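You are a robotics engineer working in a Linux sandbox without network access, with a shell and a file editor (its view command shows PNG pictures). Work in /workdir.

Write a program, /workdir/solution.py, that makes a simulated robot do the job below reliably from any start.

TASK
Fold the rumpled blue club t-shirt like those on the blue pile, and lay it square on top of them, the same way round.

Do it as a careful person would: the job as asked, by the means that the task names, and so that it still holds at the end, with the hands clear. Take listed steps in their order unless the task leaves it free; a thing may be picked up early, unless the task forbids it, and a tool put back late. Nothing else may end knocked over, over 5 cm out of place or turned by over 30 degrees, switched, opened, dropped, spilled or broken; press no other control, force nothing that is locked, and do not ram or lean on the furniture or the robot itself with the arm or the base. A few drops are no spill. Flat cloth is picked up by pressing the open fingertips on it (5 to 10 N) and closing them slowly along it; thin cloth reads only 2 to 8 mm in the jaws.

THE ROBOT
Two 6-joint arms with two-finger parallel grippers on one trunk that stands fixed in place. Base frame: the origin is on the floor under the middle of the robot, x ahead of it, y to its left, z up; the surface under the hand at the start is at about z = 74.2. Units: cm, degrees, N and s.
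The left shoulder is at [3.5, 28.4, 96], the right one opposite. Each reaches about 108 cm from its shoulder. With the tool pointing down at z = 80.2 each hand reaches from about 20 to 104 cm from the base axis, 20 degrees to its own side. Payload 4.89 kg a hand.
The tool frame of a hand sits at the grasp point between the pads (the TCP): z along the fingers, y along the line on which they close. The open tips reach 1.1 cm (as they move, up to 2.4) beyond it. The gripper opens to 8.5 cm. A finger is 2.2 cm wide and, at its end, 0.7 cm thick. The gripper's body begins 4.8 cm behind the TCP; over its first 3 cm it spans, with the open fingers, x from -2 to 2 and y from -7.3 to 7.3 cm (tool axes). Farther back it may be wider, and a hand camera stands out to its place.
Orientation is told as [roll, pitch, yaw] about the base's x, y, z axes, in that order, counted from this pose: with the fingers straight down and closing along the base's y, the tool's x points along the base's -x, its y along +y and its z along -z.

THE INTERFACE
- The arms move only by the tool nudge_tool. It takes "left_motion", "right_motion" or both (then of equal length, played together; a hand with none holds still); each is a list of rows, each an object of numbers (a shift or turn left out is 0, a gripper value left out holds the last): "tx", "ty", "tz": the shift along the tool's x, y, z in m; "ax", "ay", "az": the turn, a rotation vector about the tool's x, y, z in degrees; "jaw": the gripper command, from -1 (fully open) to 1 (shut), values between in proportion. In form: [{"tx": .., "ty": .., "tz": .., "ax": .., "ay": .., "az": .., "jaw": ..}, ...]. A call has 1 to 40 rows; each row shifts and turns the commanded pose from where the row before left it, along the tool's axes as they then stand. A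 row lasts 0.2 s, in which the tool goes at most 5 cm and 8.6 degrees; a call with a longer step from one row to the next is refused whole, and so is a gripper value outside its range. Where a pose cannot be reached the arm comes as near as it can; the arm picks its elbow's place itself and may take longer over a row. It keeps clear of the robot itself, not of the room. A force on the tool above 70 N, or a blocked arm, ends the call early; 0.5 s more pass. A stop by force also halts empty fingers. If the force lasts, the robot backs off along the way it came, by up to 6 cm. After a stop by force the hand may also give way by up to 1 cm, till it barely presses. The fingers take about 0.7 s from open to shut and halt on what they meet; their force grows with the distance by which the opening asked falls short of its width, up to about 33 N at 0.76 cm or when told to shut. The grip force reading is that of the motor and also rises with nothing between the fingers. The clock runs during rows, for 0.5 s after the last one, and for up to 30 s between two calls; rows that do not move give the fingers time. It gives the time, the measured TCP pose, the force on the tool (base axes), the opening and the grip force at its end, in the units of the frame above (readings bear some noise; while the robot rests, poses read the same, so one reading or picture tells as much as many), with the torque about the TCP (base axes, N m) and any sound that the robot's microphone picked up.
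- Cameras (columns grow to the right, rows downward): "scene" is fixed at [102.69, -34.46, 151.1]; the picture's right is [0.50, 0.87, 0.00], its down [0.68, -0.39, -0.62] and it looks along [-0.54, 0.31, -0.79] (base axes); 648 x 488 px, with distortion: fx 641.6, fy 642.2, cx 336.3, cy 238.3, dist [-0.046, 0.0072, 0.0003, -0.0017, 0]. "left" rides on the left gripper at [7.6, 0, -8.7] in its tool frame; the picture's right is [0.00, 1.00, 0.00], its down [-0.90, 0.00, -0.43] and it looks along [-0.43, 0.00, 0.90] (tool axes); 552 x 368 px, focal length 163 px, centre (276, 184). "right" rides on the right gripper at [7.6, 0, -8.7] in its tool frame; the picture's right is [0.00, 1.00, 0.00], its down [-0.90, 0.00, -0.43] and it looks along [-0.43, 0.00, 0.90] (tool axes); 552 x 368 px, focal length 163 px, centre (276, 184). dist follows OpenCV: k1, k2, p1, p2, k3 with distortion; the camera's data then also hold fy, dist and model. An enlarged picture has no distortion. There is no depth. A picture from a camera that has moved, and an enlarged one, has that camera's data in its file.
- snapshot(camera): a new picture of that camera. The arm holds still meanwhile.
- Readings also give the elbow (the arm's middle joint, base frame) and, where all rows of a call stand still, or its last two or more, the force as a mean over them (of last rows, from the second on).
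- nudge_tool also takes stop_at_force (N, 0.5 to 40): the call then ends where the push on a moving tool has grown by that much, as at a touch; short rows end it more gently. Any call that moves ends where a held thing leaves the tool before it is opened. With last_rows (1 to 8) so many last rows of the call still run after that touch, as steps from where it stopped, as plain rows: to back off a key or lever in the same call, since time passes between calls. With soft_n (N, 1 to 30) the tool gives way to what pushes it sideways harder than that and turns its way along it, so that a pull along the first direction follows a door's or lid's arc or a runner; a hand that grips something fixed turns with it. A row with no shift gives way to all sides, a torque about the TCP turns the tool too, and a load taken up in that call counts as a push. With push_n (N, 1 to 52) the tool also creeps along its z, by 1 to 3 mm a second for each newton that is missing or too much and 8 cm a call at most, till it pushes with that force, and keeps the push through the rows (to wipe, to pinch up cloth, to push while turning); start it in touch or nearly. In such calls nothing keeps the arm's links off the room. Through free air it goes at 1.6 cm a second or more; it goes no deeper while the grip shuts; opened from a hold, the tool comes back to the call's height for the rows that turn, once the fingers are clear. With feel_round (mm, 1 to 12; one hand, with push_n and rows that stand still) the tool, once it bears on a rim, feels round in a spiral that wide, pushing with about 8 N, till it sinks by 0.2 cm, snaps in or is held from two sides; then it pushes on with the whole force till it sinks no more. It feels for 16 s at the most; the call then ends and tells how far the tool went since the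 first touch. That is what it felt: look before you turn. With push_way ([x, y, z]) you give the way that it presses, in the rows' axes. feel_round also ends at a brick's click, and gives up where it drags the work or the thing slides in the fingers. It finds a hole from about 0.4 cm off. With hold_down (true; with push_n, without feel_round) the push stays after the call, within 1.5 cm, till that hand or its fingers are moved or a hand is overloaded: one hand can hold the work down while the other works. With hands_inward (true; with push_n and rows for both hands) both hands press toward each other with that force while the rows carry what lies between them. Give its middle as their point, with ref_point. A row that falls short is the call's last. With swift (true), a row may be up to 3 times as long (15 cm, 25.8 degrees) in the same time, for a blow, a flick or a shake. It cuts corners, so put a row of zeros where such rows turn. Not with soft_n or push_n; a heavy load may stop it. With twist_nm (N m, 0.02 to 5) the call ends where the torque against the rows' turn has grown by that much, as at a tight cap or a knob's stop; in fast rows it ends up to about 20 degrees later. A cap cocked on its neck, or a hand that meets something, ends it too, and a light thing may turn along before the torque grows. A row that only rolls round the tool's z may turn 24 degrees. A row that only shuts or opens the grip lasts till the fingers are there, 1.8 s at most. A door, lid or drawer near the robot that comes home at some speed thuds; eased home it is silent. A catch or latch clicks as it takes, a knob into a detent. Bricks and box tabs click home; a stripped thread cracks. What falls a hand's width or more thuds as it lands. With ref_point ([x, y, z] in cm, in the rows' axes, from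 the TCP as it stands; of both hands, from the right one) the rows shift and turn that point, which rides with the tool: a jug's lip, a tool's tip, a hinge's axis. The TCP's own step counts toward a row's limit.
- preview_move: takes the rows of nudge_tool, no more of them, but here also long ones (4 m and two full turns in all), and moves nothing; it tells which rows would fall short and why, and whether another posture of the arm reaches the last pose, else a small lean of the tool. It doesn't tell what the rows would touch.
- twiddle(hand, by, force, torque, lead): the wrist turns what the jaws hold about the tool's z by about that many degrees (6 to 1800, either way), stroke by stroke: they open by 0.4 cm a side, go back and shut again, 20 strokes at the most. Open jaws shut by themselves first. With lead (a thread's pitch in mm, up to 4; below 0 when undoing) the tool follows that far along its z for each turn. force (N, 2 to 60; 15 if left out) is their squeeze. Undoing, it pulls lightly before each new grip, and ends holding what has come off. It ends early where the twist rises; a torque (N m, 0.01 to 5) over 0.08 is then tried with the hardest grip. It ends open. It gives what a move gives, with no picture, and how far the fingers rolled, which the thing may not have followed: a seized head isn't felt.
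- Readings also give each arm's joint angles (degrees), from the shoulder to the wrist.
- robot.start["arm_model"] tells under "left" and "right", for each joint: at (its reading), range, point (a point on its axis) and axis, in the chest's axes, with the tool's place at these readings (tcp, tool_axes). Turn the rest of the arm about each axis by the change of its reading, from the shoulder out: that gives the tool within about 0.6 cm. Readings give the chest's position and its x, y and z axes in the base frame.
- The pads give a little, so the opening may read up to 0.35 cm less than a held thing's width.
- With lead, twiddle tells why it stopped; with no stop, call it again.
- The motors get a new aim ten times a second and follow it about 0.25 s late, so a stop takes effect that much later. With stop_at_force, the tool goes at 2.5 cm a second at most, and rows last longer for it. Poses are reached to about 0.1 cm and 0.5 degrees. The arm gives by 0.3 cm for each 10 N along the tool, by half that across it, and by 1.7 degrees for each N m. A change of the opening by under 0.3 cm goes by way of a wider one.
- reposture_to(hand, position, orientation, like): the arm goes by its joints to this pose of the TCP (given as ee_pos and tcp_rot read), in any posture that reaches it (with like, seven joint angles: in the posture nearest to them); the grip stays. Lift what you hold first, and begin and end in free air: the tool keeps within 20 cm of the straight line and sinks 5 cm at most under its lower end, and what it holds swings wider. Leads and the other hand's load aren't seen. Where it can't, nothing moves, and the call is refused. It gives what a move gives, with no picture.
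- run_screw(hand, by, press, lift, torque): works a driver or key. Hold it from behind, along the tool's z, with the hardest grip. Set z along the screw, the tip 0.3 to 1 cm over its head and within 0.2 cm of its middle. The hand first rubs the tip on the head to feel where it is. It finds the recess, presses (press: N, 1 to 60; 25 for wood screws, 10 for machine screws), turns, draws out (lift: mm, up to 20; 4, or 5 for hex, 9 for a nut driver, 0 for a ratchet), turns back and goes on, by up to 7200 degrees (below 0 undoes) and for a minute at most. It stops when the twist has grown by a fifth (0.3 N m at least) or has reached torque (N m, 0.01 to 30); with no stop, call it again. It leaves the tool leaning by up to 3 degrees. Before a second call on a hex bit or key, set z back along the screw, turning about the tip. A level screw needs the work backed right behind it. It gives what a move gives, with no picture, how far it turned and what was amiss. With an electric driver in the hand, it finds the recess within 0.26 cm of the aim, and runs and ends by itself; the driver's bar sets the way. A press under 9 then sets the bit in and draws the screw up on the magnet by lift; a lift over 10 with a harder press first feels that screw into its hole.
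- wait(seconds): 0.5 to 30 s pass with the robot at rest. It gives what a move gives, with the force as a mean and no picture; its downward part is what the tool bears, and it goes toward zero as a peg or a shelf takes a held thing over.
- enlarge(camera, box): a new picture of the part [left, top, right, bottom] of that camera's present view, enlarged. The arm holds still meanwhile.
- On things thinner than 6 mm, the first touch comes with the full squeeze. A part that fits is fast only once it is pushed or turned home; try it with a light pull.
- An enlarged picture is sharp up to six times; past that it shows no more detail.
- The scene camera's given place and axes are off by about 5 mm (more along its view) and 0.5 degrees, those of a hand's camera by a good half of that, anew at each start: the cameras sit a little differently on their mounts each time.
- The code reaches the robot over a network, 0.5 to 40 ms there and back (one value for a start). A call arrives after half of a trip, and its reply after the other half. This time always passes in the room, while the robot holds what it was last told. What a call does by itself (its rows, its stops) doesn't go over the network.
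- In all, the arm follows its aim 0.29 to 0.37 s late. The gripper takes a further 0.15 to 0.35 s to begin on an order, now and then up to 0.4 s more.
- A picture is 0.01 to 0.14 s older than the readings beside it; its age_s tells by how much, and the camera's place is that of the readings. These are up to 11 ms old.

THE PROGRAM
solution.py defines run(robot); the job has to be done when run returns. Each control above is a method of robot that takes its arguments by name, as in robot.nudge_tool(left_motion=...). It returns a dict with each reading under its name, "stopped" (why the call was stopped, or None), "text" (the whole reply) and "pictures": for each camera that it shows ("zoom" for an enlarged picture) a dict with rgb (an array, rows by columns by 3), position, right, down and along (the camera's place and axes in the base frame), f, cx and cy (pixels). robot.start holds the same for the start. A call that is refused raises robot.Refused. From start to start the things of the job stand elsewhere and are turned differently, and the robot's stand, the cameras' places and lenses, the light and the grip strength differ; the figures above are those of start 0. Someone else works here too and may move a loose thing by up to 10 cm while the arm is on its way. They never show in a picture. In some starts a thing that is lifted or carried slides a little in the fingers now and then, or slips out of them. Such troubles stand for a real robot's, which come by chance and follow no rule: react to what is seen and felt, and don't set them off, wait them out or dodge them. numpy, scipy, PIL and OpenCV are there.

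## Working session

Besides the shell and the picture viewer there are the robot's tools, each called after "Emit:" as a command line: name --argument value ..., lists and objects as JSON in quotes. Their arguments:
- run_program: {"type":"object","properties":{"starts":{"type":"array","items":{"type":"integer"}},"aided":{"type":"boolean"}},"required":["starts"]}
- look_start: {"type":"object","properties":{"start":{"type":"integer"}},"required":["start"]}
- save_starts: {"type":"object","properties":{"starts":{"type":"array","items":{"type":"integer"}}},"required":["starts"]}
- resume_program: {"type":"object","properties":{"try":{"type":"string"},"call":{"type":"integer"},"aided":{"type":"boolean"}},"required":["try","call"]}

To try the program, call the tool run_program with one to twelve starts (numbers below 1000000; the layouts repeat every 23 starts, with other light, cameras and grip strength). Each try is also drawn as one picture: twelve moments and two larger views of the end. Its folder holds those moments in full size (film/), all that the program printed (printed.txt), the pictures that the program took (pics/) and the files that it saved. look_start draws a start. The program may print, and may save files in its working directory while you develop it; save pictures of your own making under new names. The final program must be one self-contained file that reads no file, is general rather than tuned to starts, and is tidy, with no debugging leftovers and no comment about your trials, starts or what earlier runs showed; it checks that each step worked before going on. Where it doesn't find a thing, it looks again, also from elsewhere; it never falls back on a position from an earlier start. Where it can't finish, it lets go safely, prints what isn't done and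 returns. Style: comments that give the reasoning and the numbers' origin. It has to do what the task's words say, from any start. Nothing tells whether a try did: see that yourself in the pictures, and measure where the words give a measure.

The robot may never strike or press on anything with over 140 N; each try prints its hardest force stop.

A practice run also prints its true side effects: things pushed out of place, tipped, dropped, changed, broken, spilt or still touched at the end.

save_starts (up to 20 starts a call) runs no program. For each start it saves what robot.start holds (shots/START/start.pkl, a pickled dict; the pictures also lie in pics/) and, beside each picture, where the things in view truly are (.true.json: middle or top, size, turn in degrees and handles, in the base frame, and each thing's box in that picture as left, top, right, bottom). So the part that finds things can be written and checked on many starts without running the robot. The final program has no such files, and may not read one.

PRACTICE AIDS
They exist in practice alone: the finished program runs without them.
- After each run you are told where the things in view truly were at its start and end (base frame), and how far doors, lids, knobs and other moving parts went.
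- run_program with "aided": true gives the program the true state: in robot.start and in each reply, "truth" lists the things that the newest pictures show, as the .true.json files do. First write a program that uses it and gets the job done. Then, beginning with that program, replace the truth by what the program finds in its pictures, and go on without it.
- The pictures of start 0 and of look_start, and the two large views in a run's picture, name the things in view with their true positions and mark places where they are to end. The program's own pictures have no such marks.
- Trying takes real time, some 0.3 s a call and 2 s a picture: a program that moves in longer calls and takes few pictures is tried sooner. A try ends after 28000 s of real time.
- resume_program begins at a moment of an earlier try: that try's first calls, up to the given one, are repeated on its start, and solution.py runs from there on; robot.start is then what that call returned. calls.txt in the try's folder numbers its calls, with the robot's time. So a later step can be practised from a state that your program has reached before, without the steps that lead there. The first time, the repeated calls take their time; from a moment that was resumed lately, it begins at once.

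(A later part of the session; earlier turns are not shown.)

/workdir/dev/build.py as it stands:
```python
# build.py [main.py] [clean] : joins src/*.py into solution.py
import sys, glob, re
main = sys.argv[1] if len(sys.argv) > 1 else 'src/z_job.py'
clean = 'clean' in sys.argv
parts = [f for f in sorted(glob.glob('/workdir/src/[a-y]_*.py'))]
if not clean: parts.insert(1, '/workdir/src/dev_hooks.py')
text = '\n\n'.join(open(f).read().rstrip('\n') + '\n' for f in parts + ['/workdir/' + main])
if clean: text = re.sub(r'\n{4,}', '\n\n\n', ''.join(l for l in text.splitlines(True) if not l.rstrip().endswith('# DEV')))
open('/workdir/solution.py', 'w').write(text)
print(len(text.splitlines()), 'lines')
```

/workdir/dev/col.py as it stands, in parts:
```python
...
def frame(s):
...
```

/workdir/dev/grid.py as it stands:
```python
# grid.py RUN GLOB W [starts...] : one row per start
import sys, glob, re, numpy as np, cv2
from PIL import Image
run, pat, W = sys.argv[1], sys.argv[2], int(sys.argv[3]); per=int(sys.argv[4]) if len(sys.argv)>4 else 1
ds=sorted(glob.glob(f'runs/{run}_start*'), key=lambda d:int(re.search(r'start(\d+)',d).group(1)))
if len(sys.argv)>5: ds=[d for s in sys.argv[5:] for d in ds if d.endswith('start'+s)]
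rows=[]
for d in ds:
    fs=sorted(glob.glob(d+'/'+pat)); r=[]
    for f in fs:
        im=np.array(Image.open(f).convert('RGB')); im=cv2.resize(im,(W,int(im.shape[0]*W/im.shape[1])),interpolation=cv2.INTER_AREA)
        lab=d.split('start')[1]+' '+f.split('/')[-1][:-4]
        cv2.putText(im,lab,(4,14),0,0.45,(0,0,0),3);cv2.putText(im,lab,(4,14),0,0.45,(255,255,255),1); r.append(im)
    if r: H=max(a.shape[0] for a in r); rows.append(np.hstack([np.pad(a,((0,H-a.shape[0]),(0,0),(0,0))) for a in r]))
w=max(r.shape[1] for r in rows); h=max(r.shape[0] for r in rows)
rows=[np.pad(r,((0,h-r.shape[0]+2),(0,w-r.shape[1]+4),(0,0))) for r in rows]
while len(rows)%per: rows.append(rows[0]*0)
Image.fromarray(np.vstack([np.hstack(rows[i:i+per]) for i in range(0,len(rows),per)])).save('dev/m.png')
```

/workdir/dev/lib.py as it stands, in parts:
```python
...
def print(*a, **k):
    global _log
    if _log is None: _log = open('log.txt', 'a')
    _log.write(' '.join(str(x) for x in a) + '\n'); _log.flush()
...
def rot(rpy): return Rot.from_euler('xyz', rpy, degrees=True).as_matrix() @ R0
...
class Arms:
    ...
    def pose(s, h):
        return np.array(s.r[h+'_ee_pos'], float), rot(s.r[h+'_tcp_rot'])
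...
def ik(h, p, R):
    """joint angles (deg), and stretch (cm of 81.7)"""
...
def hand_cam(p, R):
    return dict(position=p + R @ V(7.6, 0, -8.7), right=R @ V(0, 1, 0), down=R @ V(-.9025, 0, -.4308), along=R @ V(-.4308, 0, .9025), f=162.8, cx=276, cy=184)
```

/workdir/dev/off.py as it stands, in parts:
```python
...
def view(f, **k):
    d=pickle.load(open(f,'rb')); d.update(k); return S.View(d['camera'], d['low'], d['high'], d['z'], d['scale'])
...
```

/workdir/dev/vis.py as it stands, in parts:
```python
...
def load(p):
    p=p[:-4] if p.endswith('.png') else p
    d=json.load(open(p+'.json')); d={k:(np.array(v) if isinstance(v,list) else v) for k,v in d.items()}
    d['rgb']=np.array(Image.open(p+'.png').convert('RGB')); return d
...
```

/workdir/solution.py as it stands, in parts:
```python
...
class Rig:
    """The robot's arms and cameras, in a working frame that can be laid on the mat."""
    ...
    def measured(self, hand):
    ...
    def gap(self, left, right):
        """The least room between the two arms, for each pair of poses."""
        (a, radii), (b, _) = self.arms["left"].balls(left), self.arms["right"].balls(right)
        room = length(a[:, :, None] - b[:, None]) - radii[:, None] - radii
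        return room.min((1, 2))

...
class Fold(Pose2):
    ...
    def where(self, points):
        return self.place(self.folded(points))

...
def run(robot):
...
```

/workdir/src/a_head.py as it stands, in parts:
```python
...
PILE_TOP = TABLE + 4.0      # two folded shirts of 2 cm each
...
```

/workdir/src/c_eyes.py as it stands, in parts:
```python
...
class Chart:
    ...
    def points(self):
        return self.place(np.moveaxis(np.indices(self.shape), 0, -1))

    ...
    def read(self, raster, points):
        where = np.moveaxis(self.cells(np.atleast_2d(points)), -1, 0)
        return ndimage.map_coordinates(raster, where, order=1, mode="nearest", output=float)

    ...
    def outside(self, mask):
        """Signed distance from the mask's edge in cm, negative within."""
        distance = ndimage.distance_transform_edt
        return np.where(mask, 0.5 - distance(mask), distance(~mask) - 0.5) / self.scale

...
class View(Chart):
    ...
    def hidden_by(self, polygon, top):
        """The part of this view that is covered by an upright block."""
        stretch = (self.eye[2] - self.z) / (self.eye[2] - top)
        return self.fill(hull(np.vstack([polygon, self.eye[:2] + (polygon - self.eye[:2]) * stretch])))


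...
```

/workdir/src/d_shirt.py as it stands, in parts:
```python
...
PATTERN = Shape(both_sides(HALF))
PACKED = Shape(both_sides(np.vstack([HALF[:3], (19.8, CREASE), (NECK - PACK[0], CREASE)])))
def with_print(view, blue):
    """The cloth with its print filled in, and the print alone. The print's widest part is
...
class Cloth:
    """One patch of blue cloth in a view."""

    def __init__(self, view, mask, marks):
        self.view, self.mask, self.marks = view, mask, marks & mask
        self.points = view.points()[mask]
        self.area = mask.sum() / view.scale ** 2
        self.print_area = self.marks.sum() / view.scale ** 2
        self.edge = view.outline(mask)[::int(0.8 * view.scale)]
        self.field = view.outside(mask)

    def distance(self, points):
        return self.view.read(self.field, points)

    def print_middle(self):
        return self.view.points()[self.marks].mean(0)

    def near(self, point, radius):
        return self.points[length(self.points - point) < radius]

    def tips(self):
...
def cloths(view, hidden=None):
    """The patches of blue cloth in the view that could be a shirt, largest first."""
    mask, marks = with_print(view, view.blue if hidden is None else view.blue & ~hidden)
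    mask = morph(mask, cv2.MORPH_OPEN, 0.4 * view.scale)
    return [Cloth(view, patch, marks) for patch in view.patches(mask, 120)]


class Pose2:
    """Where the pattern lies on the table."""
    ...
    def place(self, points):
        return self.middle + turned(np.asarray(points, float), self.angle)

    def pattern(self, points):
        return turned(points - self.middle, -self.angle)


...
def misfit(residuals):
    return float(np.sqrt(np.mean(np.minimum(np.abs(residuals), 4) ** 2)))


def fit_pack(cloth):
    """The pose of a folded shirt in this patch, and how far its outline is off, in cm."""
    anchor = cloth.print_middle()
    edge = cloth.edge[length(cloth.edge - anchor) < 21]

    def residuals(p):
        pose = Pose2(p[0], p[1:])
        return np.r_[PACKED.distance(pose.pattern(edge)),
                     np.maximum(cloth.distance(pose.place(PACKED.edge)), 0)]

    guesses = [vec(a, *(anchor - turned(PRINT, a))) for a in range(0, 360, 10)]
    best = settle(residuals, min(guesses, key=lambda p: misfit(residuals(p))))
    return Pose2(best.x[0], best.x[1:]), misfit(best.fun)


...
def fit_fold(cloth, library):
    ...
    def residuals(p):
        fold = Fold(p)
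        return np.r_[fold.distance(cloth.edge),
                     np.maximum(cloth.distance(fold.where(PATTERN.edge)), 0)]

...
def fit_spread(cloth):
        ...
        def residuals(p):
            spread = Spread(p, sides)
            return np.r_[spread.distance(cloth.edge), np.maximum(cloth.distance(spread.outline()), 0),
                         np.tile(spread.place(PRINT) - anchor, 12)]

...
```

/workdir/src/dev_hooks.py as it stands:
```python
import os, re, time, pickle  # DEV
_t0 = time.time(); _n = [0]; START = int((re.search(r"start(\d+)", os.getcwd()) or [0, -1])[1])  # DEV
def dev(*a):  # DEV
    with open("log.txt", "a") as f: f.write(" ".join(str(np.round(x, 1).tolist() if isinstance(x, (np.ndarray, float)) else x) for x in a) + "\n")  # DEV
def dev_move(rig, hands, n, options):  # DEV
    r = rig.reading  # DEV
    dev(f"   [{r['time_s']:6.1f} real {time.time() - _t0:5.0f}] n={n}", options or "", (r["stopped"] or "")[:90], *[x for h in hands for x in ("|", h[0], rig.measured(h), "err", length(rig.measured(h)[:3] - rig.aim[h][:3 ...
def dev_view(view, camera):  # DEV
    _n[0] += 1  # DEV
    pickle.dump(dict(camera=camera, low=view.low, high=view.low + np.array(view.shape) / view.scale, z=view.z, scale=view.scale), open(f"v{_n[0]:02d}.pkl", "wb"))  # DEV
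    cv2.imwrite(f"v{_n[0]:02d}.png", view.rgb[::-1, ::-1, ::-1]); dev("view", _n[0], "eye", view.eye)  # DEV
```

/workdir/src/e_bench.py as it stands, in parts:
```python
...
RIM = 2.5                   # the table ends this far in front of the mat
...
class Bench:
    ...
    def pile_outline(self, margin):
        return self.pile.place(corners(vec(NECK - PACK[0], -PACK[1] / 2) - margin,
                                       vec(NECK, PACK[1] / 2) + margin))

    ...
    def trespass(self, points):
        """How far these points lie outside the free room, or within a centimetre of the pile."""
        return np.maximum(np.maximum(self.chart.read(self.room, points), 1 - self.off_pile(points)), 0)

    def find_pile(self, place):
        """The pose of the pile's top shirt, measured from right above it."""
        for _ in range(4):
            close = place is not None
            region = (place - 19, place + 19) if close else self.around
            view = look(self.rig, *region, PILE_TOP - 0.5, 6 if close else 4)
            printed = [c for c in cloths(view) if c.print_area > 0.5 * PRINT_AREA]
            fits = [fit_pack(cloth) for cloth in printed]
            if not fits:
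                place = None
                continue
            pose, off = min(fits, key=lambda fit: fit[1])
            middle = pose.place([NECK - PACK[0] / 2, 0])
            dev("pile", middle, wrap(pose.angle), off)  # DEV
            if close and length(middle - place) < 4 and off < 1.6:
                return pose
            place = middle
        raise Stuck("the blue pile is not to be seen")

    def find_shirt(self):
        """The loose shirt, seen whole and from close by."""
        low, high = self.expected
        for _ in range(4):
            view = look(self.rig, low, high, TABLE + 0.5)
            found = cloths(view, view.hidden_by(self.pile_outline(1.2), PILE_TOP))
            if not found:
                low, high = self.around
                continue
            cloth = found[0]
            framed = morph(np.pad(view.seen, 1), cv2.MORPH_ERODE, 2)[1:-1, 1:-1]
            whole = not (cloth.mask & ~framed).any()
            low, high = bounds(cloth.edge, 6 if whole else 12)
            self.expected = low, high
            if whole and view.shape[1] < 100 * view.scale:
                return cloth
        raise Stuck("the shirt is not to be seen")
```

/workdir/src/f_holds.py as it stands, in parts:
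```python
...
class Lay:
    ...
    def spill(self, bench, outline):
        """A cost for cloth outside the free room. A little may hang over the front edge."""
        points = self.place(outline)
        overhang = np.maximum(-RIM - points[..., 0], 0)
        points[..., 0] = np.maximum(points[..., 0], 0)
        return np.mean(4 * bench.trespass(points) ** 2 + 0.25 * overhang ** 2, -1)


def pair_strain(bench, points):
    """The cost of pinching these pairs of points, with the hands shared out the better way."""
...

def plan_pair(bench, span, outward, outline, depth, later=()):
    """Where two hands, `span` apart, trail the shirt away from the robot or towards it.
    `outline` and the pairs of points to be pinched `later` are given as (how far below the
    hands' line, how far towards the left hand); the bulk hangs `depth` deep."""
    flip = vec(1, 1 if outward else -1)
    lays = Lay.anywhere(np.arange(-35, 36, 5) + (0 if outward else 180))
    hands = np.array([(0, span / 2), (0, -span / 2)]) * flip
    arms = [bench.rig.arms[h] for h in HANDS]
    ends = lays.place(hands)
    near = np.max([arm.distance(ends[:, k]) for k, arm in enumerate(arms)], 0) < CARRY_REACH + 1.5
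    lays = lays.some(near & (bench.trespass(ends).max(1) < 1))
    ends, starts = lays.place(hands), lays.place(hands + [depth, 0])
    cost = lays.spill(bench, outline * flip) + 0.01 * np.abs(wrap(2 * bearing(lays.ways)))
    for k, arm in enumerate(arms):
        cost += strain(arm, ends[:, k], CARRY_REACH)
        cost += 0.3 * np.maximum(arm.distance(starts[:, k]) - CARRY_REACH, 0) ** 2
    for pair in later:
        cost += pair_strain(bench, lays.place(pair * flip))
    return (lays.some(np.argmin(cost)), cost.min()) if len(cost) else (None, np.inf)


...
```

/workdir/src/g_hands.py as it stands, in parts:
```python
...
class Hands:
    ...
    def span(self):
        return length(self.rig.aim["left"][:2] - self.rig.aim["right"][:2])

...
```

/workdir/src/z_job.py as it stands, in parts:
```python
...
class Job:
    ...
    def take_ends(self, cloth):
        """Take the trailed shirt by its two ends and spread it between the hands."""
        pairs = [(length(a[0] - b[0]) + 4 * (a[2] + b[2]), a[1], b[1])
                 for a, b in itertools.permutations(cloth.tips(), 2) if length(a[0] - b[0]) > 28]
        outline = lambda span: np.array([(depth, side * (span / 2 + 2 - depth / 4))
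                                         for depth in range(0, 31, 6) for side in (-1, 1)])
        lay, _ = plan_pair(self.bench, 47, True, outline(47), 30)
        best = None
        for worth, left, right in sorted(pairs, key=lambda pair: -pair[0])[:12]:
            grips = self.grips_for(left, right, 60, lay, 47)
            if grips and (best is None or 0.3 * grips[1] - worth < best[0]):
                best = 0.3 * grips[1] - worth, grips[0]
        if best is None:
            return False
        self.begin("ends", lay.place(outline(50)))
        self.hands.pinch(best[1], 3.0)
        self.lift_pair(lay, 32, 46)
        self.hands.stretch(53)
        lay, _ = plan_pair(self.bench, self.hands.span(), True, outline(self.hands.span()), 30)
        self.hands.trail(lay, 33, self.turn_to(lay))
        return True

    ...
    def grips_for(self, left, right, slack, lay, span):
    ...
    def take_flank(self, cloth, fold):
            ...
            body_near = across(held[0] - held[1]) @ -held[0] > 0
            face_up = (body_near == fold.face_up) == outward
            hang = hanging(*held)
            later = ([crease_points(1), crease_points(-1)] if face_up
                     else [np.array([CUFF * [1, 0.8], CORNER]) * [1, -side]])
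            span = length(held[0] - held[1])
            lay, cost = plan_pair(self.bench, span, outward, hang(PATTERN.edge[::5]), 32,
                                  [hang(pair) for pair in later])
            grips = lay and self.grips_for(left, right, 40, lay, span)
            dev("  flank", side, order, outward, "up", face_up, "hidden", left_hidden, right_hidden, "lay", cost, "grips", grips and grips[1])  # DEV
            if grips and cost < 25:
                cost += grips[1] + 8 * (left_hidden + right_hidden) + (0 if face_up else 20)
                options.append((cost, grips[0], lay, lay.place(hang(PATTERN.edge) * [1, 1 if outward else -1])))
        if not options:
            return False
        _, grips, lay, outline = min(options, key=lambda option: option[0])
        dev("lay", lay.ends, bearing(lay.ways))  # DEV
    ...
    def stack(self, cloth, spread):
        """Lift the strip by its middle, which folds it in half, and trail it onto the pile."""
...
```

```bash
cd /workdir; cat > dev/fake.py <<'E'
# offline stand-in: kinematics + ideal cloth.  python3 dev/fake.py starts...
import sys, os, pickle, shutil, importlib.util, traceback, time, json, numpy as np, cv2
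os.chdir('/workdir'); sys.path.insert(0,'/workdir/dev')
from scipy.spatial.transform import Rotation as Rot
import lib, col
HALF=np.array([(20.5,0),(20.9,3),(22,5.3),(18.2,12.3),(12.5,23),(3.8,19.2),(4.6,15.5),(-22,15.5)]); POLY=np.vstack([HALF,HALF[::-1]*[1,-1]])
g=np.stack(np.meshgrid(np.arange(-22,22,.2),np.arange(-23,23,.2)),-1).reshape(-1,2)
P=g[np.array([cv2.pointPolygonTest(np.float32(POLY),tuple(p),False)>0 for p in g])]
INK=((abs(P[:,1])<5.6)&(P[:,0]>.2)&(P[:,0]<8.2))|((abs(P[:,1])<4)&(P[:,0]>11.3)&(P[:,0]<12.5))
ac=lambda v:np.array([-v[1],v[0]]); un=lambda v:v/np.linalg.norm(v)
class Fake:
    class Refused(Exception): pass
    def __init__(s,n):
        s.start=pickle.load(open(f'/workdir/shots/{n%23}/start.pkl','rb')); os.chdir('/workdir'); s.O,s.R,h=col.frame(n%23); s.rng=np.random.default_rng(n)
        s.p={h:np.array(s.start[h+'_ee_pos']) for h in ('left','right')}; s.Q={h:lib.rot(s.start[h+'_tcp_rot']) for h in s.p}
        s.w={h:8.5 for h in s.p}; s.held={}; s.t=0; s.notes=[]; s.trace=[]
        c=np.array(h['centre'][:2]); a=[(22,5.3),(22,-5.3),(12.5,23),(12.5,-23)][n//23%4]
        s.cone(np.array(a),c+s.R@[10,8],un(s.R@[10,8.]),.5); s.mingap=99
    def cone(s,a,end,way,k=1):
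        d=P-a; r=np.linalg.norm(d,axis=1); an=np.arctan2(d[:,1],d[:,0])-np.arctan2(*-a[::-1])
        s.W=end-k*.95*(r-1.5)[:,None]*way+((1.5+r*.19)*np.sin(5*an))[:,None]*ac(way); s.L=r/60; s.F=np.zeros(len(P),bool)
    def tip(s,h): return s.p[h]+2.4*s.Q[h][:,2]
    def reading(s,stopped=None):
        r=dict(time_s=s.t,stopped=stopped,text='')
        for h in s.p: r.update({h+'_ee_pos':s.p[h].round(2),h+'_tcp_rot':Rot.from_matrix(s.Q[h]@lib.R0).as_euler('xyz',degrees=True),h+'_wrist_force':np.array([0,0,6. if s.tip(h)[2]<74.5 else 0]),h+'_grip_width':s.w[h] if s.w[h]>0 else .4*(h in s.held),h+'_grasp_force':0})
        return r
    def note(s,t):
        if t not in s.notes: s.notes.append(t)
    def nudge_tool(s,left_motion=None,right_motion=None,stop_at_force=None,**k):
        M={h:m for h,m in (('left',left_motion),('right',right_motion)) if m}; assert len({len(m) for m in M.values()})==1 and all(len(m)<=40 for m in M.values())
        for i in range(len(list(M.values())[0])):
            s.t+=.2; opened=[]
            for h,m in M.items():
                r=m[i]; t=np.array([r[k] for k in ('tx','ty','tz')])*100; a=np.array([r[k] for k in ('ax','ay','az')])
                assert np.linalg.norm(t)<=5 and np.linalg.norm(a)<=8.6,(t,a)
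                p=s.p[h]+s.Q[h]@t; Q=s.Q[h]@Rot.from_rotvec(a,degrees=True).as_matrix(); q=lib.ik(h,p,Q)
                if q is None or q[6]>81.5 or q[6]<16 or abs(q[5])>175 or not 12<q[4]<168 or not -95<q[1]<112 or not -66<(q[3]+66)%360-66<273: s.note(f'IK {h} t{s.t:.0f} {None if q is None else q.round()}')
                s.p[h],s.Q[h]=p,Q
                if 'jaw' in r:
                    w=(1-r['jaw'])*4.25
                    if w<.01 and s.w[h]>=.01:
                        d=np.linalg.norm(s.W-s.tip(h)[:2],axis=1); n=np.flatnonzero(d<1.2)
                        if len(n): n=n[s.L[n]>s.L[n].max()-.2]; j=n[np.argmin(d[n])]; s.held[h]=(P[j],s.F[j],s.tip(h)); s.trace=[]
                    if w>1 and h in s.held: opened.append(h)
                    s.w[h]=w if w>=.01 else 0
            if s.held: s.trace.append(np.mean([s.tip(h) for h in s.held],0))
            if opened: s.drop()
            import solution as S
            rig=S._rig; rig_r=rig.reading; rig.reading=s.reading(); s.mingap=min(s.mingap,rig.gap(*[rig.measured(h) for h in s.p])[0]); rig.reading=rig_r
            if stop_at_force and len(s.held)==2:
                D=np.linalg.norm(s.held['left'][0]-s.held['right'][0]); v=s.tip('left')-s.tip('right'); e=np.linalg.norm(v)-D-.5
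                if e>0: s.p['left']-=un(v)*e/2; s.p['right']+=un(v)*e/2; s.t+=.5; return s.reading('force')
        s.t+=.5; return s.reading()
    def drop(s):
        T=np.array(s.trace); way=un(T[-1,:2]-T[max(0,len(T)-5),:2]+1e-6); H=s.held; s.held={}
        if len(H)==1:
            (a,f,p0),=H.values()
            if T[-1,2]>78.5:
                d=(P[:,0]-a[0]); s.W=T[-1,:2]-(abs(d)-1)[:,None]*way-np.clip(P[:,1],-9.3,9.3)[:,None]*ac(way); s.L=(d>0)*1.; s.F=d>0; s.note(f'STACK {a.round(1)} {f}'); return
            return s.cone(a,T[-1,:2],way)
        (a,f,pa),(b,_,pb)=H['left'],H['right']; l,r=s.tip('left')[:2],s.tip('right')[:2]; e=un(l-r); n=ac(e)*np.sign(ac(e)@way)
        if T[:,2].max()<74.2+22:
            e0=un((pa-pb)[:2]); n0=ac(e0)*np.sign(ac(e0)@way); d=s.W-(pa+pb)[:2]/2; t=d@n0; s.L=np.where(t>0,-s.L-1,s.L+1); s.F=s.F^(t>0)
            s.W=(l+r)/2+(d@e0)[:,None]*e-(abs(t)-.8)[:,None]*n; return
        e0=un(a-b); d=P-(a+b)/2; t=d@ac(e0); s.W=(l+r)/2+(d@e0)[:,None]*e-abs(t)[:,None]*n
        s.F=(t>0)==(ac(e)@-n>0); s.L=(s.F==f)*1.
    def snapshot(s,camera): return {}
    def enlarge(s,camera,box):
        assert 0<=box[0]<box[2]<=552 and 0<=box[1]<box[3]<=368,box
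        c=lib.hand_cam(s.p[camera],s.Q[camera]); k=min(552/(box[2]-box[0]),368/(box[3]-box[1])); c.update(f=c['f']*k,cx=276-((box[0]+box[2])/2-276)*k,cy=184-((box[1]+box[3])/2-184)*k)
        X,Y=np.meshgrid((np.arange(552)+.5-c['cx'])/c['f'],(np.arange(368)+.5-c['cy'])/c['f']); ray=c['along']+X[...,None]*c['right']+Y[...,None]*c['down']
        hit=lambda z:((c['position']+ray*((z-c['position'][2])/np.minimum(ray[...,2:],-1e-3)))[...,:2]-s.O)@s.R
        u,v=np.moveaxis(hit(74.2),-1,0); im=np.full((368,552,3),90,np.uint8); im[(u>-2.5)&(v<24.6)]=200; im[(u>0)&(u<42.6)&(v<0)&(v>-55.7)]=(70,120,108)
        def paint(W,L,F,ink,z):
            tex=np.zeros((600,700,3),np.uint8); o=np.argsort(L); ij=np.clip(np.int32((W[o]+[20,80])*5),0,[598,698]); lay=np.full((600,700),-9.,np.float32)
            for lv in np.unique(np.round(L)):
                m=np.round(L[o])==lv; a=np.zeros((600,700),np.uint8); a[ij[m,0],ij[m,1]]=1; a=cv2.morphologyEx(a,cv2.MORPH_CLOSE,np.ones((5,5))); tex[cv2.dilate(a,np.ones((3,3)))>0]=(25,35,60); tex[a>0]=(50,72,120)
                m&=(F&ink)[o]; a=a*0; a[ij[m,0],ij[m,1]]=1; tex[cv2.morphologyEx(a,cv2.MORPH_CLOSE,np.ones((3,3)))>0]=210
            q=np.float32((hit(z)+[20,80])*5-.5); t=cv2.remap(tex,q[...,1],q[...,0],cv2.INTER_NEAREST); im[t.any(-1)]=t[t.any(-1)]
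        top=any(n.startswith('STACK') for n in s.notes)
        if not top: paint((s.W-s.O)@s.R,s.L,s.F,INK,74.6)
        m=(abs(P[:,1])<9.4)&(P[:,0]>-.9); paint(P[m]+[2.45,10.1],np.zeros(m.sum()),np.ones(m.sum(),bool),INK[m],77.8)
        if top: paint((s.W-s.O)@s.R,s.L,s.F,INK,79.5)
        c['rgb']=im; return dict(pictures=dict(zoom=c))
if __name__=='__main__':
  for n in map(int,sys.argv[1:]):
    f=Fake(n); d=f'/workdir/runs/fake_start{n}'; shutil.rmtree(d,ignore_errors=True); os.makedirs(d); os.chdir(d)
    sp=importlib.util.spec_from_file_location('solution','/workdir/solution.py'); S=importlib.util.module_from_spec(sp); sys.modules['solution']=S; sp.loader.exec_module(S)
    init=S.Rig.__init__
    def hook(self,r): init(self,r); S._rig=self
    S.Rig.__init__=hook; t=time.time()
    try: S.run(f)
    except Exception: traceback.print_exc()
    steps=[l.split(None,1)[1].strip()[:30] for l in open('log.txt') if l.startswith(('STEP','MISHAP'))]
    print(n,f'{f.t:.0f}s cpu{time.time()-t:.0f} gap{f.mingap:.0f}',' '.join(steps),f.notes[:4],flush=True)
E
python3 dev/build.py; python3 dev/fake.py 7 13 0 4 2 9 1 19
```

```text
1443 lines
7 131s cpu4 gap1 trail ends flank tuck tuck stack ['STACK [-0.4 -0.2] True']
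13 124s cpu4 gap4 trail ends flank tuck tuck stack ['STACK [-0.4 -0. ] True']
0 201s cpu7 gap8 trail ends trail ends trail ends trail ends trail []
4 206s cpu6 gap4 trail ends trail ends trail ends trail ends trail []
Not done: the blue pile is not to be seen
2 125s cpu4 gap1 trail ends flank tuck tuck []
9 211s cpu7 gap-0 trail ends flank flank trail ends flank flank trail []
Not done: the blue pile is not to be seen
1 118s cpu4 gap8 trail ends flank tuck tuck []
Not done: the blue pile is not to be seen
19 113s cpu4 gap11 trail ends flank tuck tuck []
```

```bash
cd /workdir; wc -l src/*; for s in 0 4 9; do echo == $s; grep -v -E "^   \[|^view" runs/fake_start$s/log.txt | head -32; done; grep -v -E "^   \[" runs/fake_start1/log.txt | tail -22;  python3 dev/grid.py fake 's*.png' 190 1
```

```text
   62 src/a_head.py
  244 src/b_arms.py
  152 src/c_eyes.py
  293 src/d_shirt.py
   11 src/dev_hooks.py
  116 src/e_bench.py
  145 src/f_holds.py
  115 src/g_hands.py
  289 src/z_job.py
 1427 total
== 0
pile [12.7, 10.2] -0.1 0.1
pile [12.7, 10.1] -0.1 0.1
STATE 5 A263 P0
tip right [29.6, 13.1, 74.2, 1.3, 0.0, 0.0] -19.2
STEP trail
STATE 6 A531 P0
STEP ends
span 45.0
STATE 7 A977 P0 fold 0.06+0.0 up0
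  flank 1 1 True up True hidden 0 0 lay 0.5 grips None
  flank 1 1 False up False hidden 0 0 lay 1.1 grips None
  flank 1 -1 True up False hidden 0 0 lay 0.3 grips None
  flank 1 -1 False up True hidden 0 0 lay 0.0 grips None
tip right [26.1, -53.7, 74.2, -68.4, 0.0, -0.0] -59.8
STEP trail
STATE 8 A561 P0
STEP ends
span 47.2
STATE 9 A986 P0 fold 0.06+0.0 up0
  flank 1 1 True up True hidden 0 0 lay 0.5 grips None
  flank 1 1 False up False hidden 0 0 lay 1.1 grips None
  flank 1 -1 True up False hidden 0 0 lay 0.3 grips None
  flank 1 -1 False up True hidden 0 0 lay 0.0 grips None
tip right [25.9, -53.5, 74.2, -68.5, 0.0, -0.0] -59.8
STEP trail
STATE 10 A558 P0
STEP ends
span 46.2
STATE 11 A984 P0 fold 0.06+0.0 up0
  flank 1 1 True up True hidden 0 0 lay 0.5 grips None
  flank 1 1 False up False hidden 0 0 lay 1.1 grips None
  flank 1 -1 True up False hidden 0 0 lay 0.3 grips None
== 4
pile [13.0, 10.2] -0.1 0.1
pile [13.0, 10.1] 0.1 0.1
STATE 5 A265 P0
tip right [29.6, 7.7, 74.2, 7.0, 0.0, 0.0] -18.5
STEP trail
STATE 6 A522 P0
STEP ends
span 44.3
STATE 7 A964 P0 fold 0.31+0.0 up0
  flank 1 1 True up True hidden 0 0 lay 6.1 grips None
  flank 1 1 False up False hidden 0 0 lay 30.8 grips None
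  flank 1 -1 True up False hidden 0 0 lay 1.9 grips None
  flank 1 -1 False up True hidden 0 0 lay 5.9 grips None
tip right [28.4, -47.2, 74.2, -62.9, 0.0, -0.0] -59.4
STEP trail
STATE 8 A538 P0
STEP ends
span 46.4
STATE 9 A921 P0 fold 0.27+0.0 up0
  flank 1 1 True up True hidden 0 0 lay 6.1 grips None
  flank 1 1 False up False hidden 0 0 lay 30.8 grips None
  flank 1 -1 True up False hidden 0 0 lay 1.9 grips None
  flank 1 -1 False up True hidden 0 0 lay 5.9 grips None
tip right [23.7, -47.6, 74.2, -70.7, 0.0, -0.0] -59.4
STEP trail
STATE 10 A540 P0
STEP ends
span 45.0
STATE 11 A952 P0 fold 0.36+0.0 up0
  flank 1 1 True up True hidden 0 0 lay 6.1 grips None
  flank 1 1 False up False hidden 0 0 lay 30.8 grips None
  flank 1 -1 True up False hidden 0 0 lay 1.9 grips None
== 9
pile [12.8, 10.2] -0.0 0.1
pile [12.8, 10.2] 0.0 0.1
STATE 6 A264 P0
tip left [30.2, 7.8, 74.2, 3.5, 0.0, 0.0] -18.8
STEP trail
STATE 7 A519 P0
STEP ends
span 46.0
STATE 8 A981 P22 fold 0.08+0.1 up1
  flank 1 1 True up False hidden 0 1 lay 9.4 grips None
  flank 1 1 False up True hidden 0 1 lay 25.3 grips None
  flank 1 -1 True up True hidden 1 0 lay 6.6 grips 3.5
  flank 1 -1 False up False hidden 1 0 lay 55.0 grips 3.5
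  flank -1 1 True up True hidden 0 0 lay 8.9 grips None
  flank -1 1 False up False hidden 0 0 lay 77.6 grips None
  flank -1 -1 True up False hidden 0 0 lay 6.4 grips 0.8
  flank -1 -1 False up True hidden 0 0 lay 47.6 grips 0.8
lay [27.5, -16.5] 10.0
STEP flank
span 32.8
STATE 9 A1346 P105 fold 0.54+0.0 up1 spread 1.29 
  flank 1 1 True up False hidden 0 0 lay 9.4 grips None
  flank 1 1 False up True hidden 0 0 lay 25.3 grips None
  flank 1 -1 True up True hidden 0 0 lay 6.6 grips 5.7
  flank 1 -1 False up False hidden 0 0 lay 55.0 grips 5.7
  flank -1 1 True up True hidden 0 0 lay 8.9 grips None
  flank -1 1 False up False hidden 0 0 lay 77.6 grips None
  flank -1 -1 True up False hidden 0 0 lay 6.4 grips None
  flank -1 -1 False up True hidden 0 0 lay 47.6 grips None
lay [27.5, -16.5] 10.0
STEP flank
span 24.6
lay [32.0, -16.5] 15.0
STEP flank
span 31.1
view 9 eye [9.6, -19.5, 130.8]
STATE 9 A1400 P104 fold 0.23+0.0 up1 spread 0.50 
  tuck 1 [0.0, 0.0, 0.0] 0.6 0.4
  tuck -1 [2.0, 0.0, -3.0] 0.2 0.2
STEP tuck
view 10 eye [6.2, -17.4, 135.3]
STATE 10 A1110 P104 fold 0.26+0.0 up1 spread 0.36 [9.6 8.9]
  tuck 1 [0.0, 0.0, 0.0] 0.0 0.4
STEP tuck
view 11 eye [16.5, -21.0, 119.6]
STATE 11 A806 P102 fold 1.16+0.7 up1 spread 0.29 [8.7 9.4] [10.   9.3]
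view 12 eye [13.1, 10.2, 113.0]
pile [13.1, 10.0] 0.1 1.7
view 13 eye [13.1, 10.0, 113.0]
pile [13.1, 10.0] 0.3 1.7
view 14 eye [13.1, 10.0, 113.0]
pile [13.1, 10.0] 0.3 1.7
view 15 eye [13.1, 10.0, 113.0]
pile [13.1, 10.0] 0.2 1.7
```

View /workdir/dev/m.png

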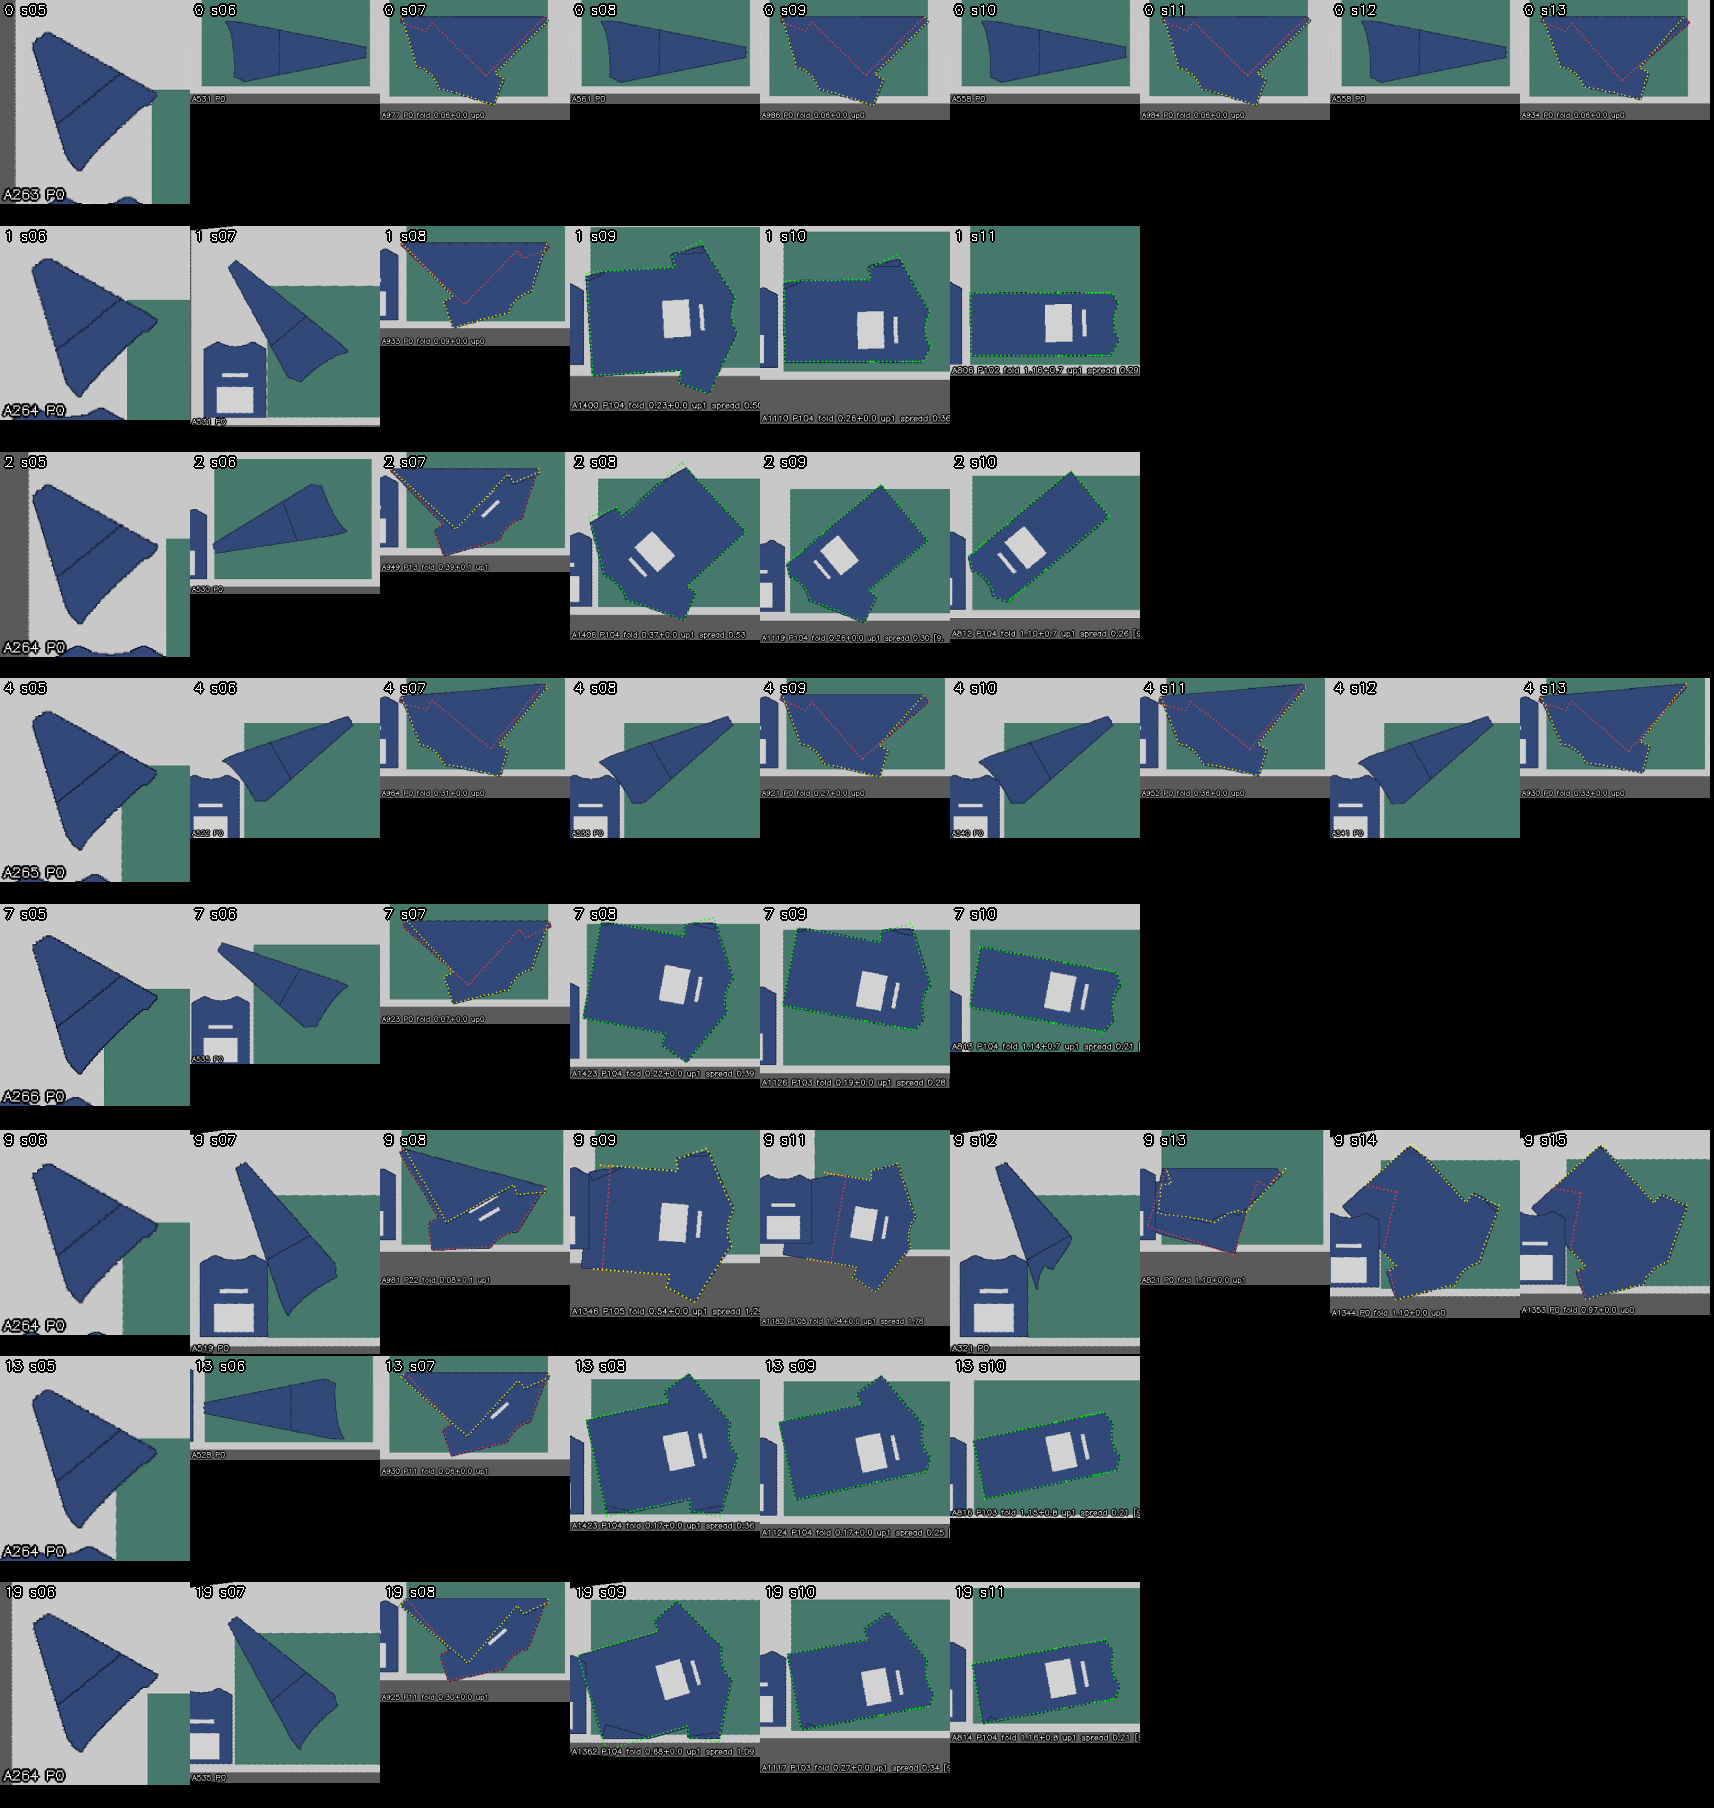

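```bash
cd /workdir/src; cat > ../dev/ed.py <<'E'
def sub(f, old, new, n=1):
    p='/workdir/src/'+f; s=open(p).read(); assert s.count(old)>=1, (f, old); assert n==0 or s.count(old)==n, (f, s.count(old), old); open(p,'w').write(s.replace(old,new))
def between(f, a, b, new):
    p='/workdir/src/'+f; s=open(p).read(); i=s.index(a); j=s.index(b,i+1) if b else len(s); open(p,'w').write(s[:i]+new+s[j:])
E
python3 - <<'E'
import sys; sys.path.insert(0,'/workdir/dev')
from ed import *
sub('d_shirt.py','''    """One patch of blue cloth in a view."""

    def __init__(self, view, mask, marks):''','''    """One patch of blue cloth in a view; it may go on where the view is `hidden`."""

    def __init__(self, view, mask, marks, hidden):''')
sub('d_shirt.py','''        self.field = view.outside(mask)

    def distance(self, points):
        return self.view.read(self.field, points)
''','''        self.field = view.outside(mask)
        self.lenient_field = view.outside(mask | hidden)
        self.true_edge = self.edge[view.read(self.lenient_field, self.edge) > -0.4]

    def distance(self, points):
        return self.view.read(self.field, points)

    def missing(self, points):
        """How far these points are from any place where the cloth may be."""
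        return np.maximum(self.view.read(self.lenient_field, points), 0)
''')
sub('d_shirt.py','''    mask, marks = with_print(view, view.blue if hidden is None else view.blue & ~hidden)''','''    hidden = np.zeros(view.shape, bool) if hidden is None else hidden
    mask, marks = with_print(view, view.blue & ~hidden)''')
sub('d_shirt.py','Cloth(view, patch, marks) for','Cloth(view, patch, marks, hidden) for')
sub('d_shirt.py','''        return np.r_[PACKED.distance(pose.pattern(edge)),
                     np.maximum(cloth.distance(pose.place(PACKED.edge)), 0)]''','''        return np.r_[PACKED.distance(pose.pattern(edge)), cloth.missing(pose.place(PACKED.edge))]''')
sub('d_shirt.py','''    return Pose2(best.x[0], best.x[1:]), misfit(best.fun)''','''    # Other cloth may lie against one side, so the worst third does not count.
    return Pose2(best.x[0], best.x[1:]), np.percentile(np.abs(best.fun), 67)''')
sub('d_shirt.py','''        return np.r_[fold.distance(cloth.edge),
                     np.maximum(cloth.distance(fold.where(PATTERN.edge)), 0)]''','''        return np.r_[fold.distance(cloth.true_edge), cloth.missing(fold.where(PATTERN.edge))]''')
sub('d_shirt.py','spread.distance(cloth.edge), np.maximum(cloth.distance(spread.outline()), 0),','spread.distance(cloth.true_edge), cloth.missing(spread.outline()),')
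sub('e_bench.py','''            found = cloths(view, view.hidden_by(self.pile_outline(1.2), PILE_TOP))''','''            off_table = view.points()[..., 0] < 0.3 - RIM
            found = cloths(view, view.hidden_by(self.pile_outline(1.0), PILE_TOP) | off_table)''')
sub('e_bench.py','off < 1.6','off < 1.0')
sub('f_holds.py','''        return np.mean(4 * bench.trespass(points) ** 2 + 0.25 * overhang ** 2, -1)''','''        trespass = bench.trespass(points)
        return np.mean(4 * trespass ** 2 + 0.25 * overhang ** 2, -1) + trespass.max(-1) ** 2''')
sub('f_holds.py','''def plan_pair(bench, span, outward, outline, depth, later=()):''','''def plan_pair(bench, span, outward, outline, depth, later, weight=1.0):''')
sub('f_holds.py','''        cost += pair_strain(bench, lays.place(pair * flip))''','''        cost += weight * pair_strain(bench, lays.place(pair * flip))''')
sub('z_job.py','''        outline = lambda span: np.array([(depth, side * (span / 2 + 2 - depth / 4))
                                         for depth in range(0, 31, 6) for side in (-1, 1)])
        lay, _ = plan_pair(self.bench, 47, True, outline(47), 30)''','''        # Held by its ends, it hangs about 31 cm deep; the corner down there and one of the ends
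        # are to be pinched next.
        outline = lambda span: np.array([(depth, side * (span / 2 + 1 - depth / 4))
                                         for depth in range(0, 33, 8) for side in (-1, 1)])
        plan = lambda span: plan_pair(self.bench, span, True, outline(span), 31,
                                      [np.array([(1, side * span / 2), (31, side * 9)]) for side in (1, -1)],
                                      0.4)[0]
        lay = plan(47)''')
sub('z_job.py','''        lay, _ = plan_pair(self.bench, self.hands.span(), True, outline(self.hands.span()), 30)''','''        lay = plan(self.hands.span())''')
sub('z_job.py','''            grips = self.grips_for(left, right, 60, lay, 47)''','''            grips = self.grips_for(left, right, 80, lay, 47)''')
sub('z_job.py','''self.grips_for(left, right, 40, lay, span)''','''self.grips_for(left, right, 80, lay, span)''')
E
cd /workdir; rm -rf runs/fake*; python3 dev/build.py; python3 dev/fake.py 7 13 0 4 2 9 1 19 32 27 5 14; python3 dev/grid.py fake 's*.png' 150 1 0 4 9 32 27 5
```

```text
1456 lines
7 129s cpu5 gap1 trail ends flank tuck tuck stack ['STACK [-0.6 -0.2] True']
13 149s cpu5 gap4 trail ends flank flank tuck tuck stack ['STACK [-0.6 -0.4] True']
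0 134s cpu5 gap10 trail ends flank tuck tuck stack ['STACK [-0.6  0.2] True']
4 209s cpu7 gap9 trail ends trail ends trail ends trail ends trail []
2 218s cpu7 gap3 trail ends flank flank flank trail ends flank flank []
9 135s cpu4 gap10 trail ends flank tuck tuck stack ['STACK [-0.8 -0.4] True']
1 130s cpu4 gap7 trail ends flank tuck tuck stack ['STACK [-0.8 -0.2] True']
19 129s cpu4 gap11 trail ends flank tuck tuck stack ['STACK [-0.6 -0. ] True']
32 130s cpu4 gap8 trail ends flank tuck tuck stack ['STACK [-0.8 -0.2] True']
27 211s cpu6 gap-0 trail ends flank tuck tuck trail ends flank tuck []
5 131s cpu4 gap12 trail ends flank tuck tuck stack ['STACK [-0.8 -0.2] True']
14 132s cpu4 gap1 trail ends flank tuck tuck stack ['STACK [-0.6  0.2] True']
```

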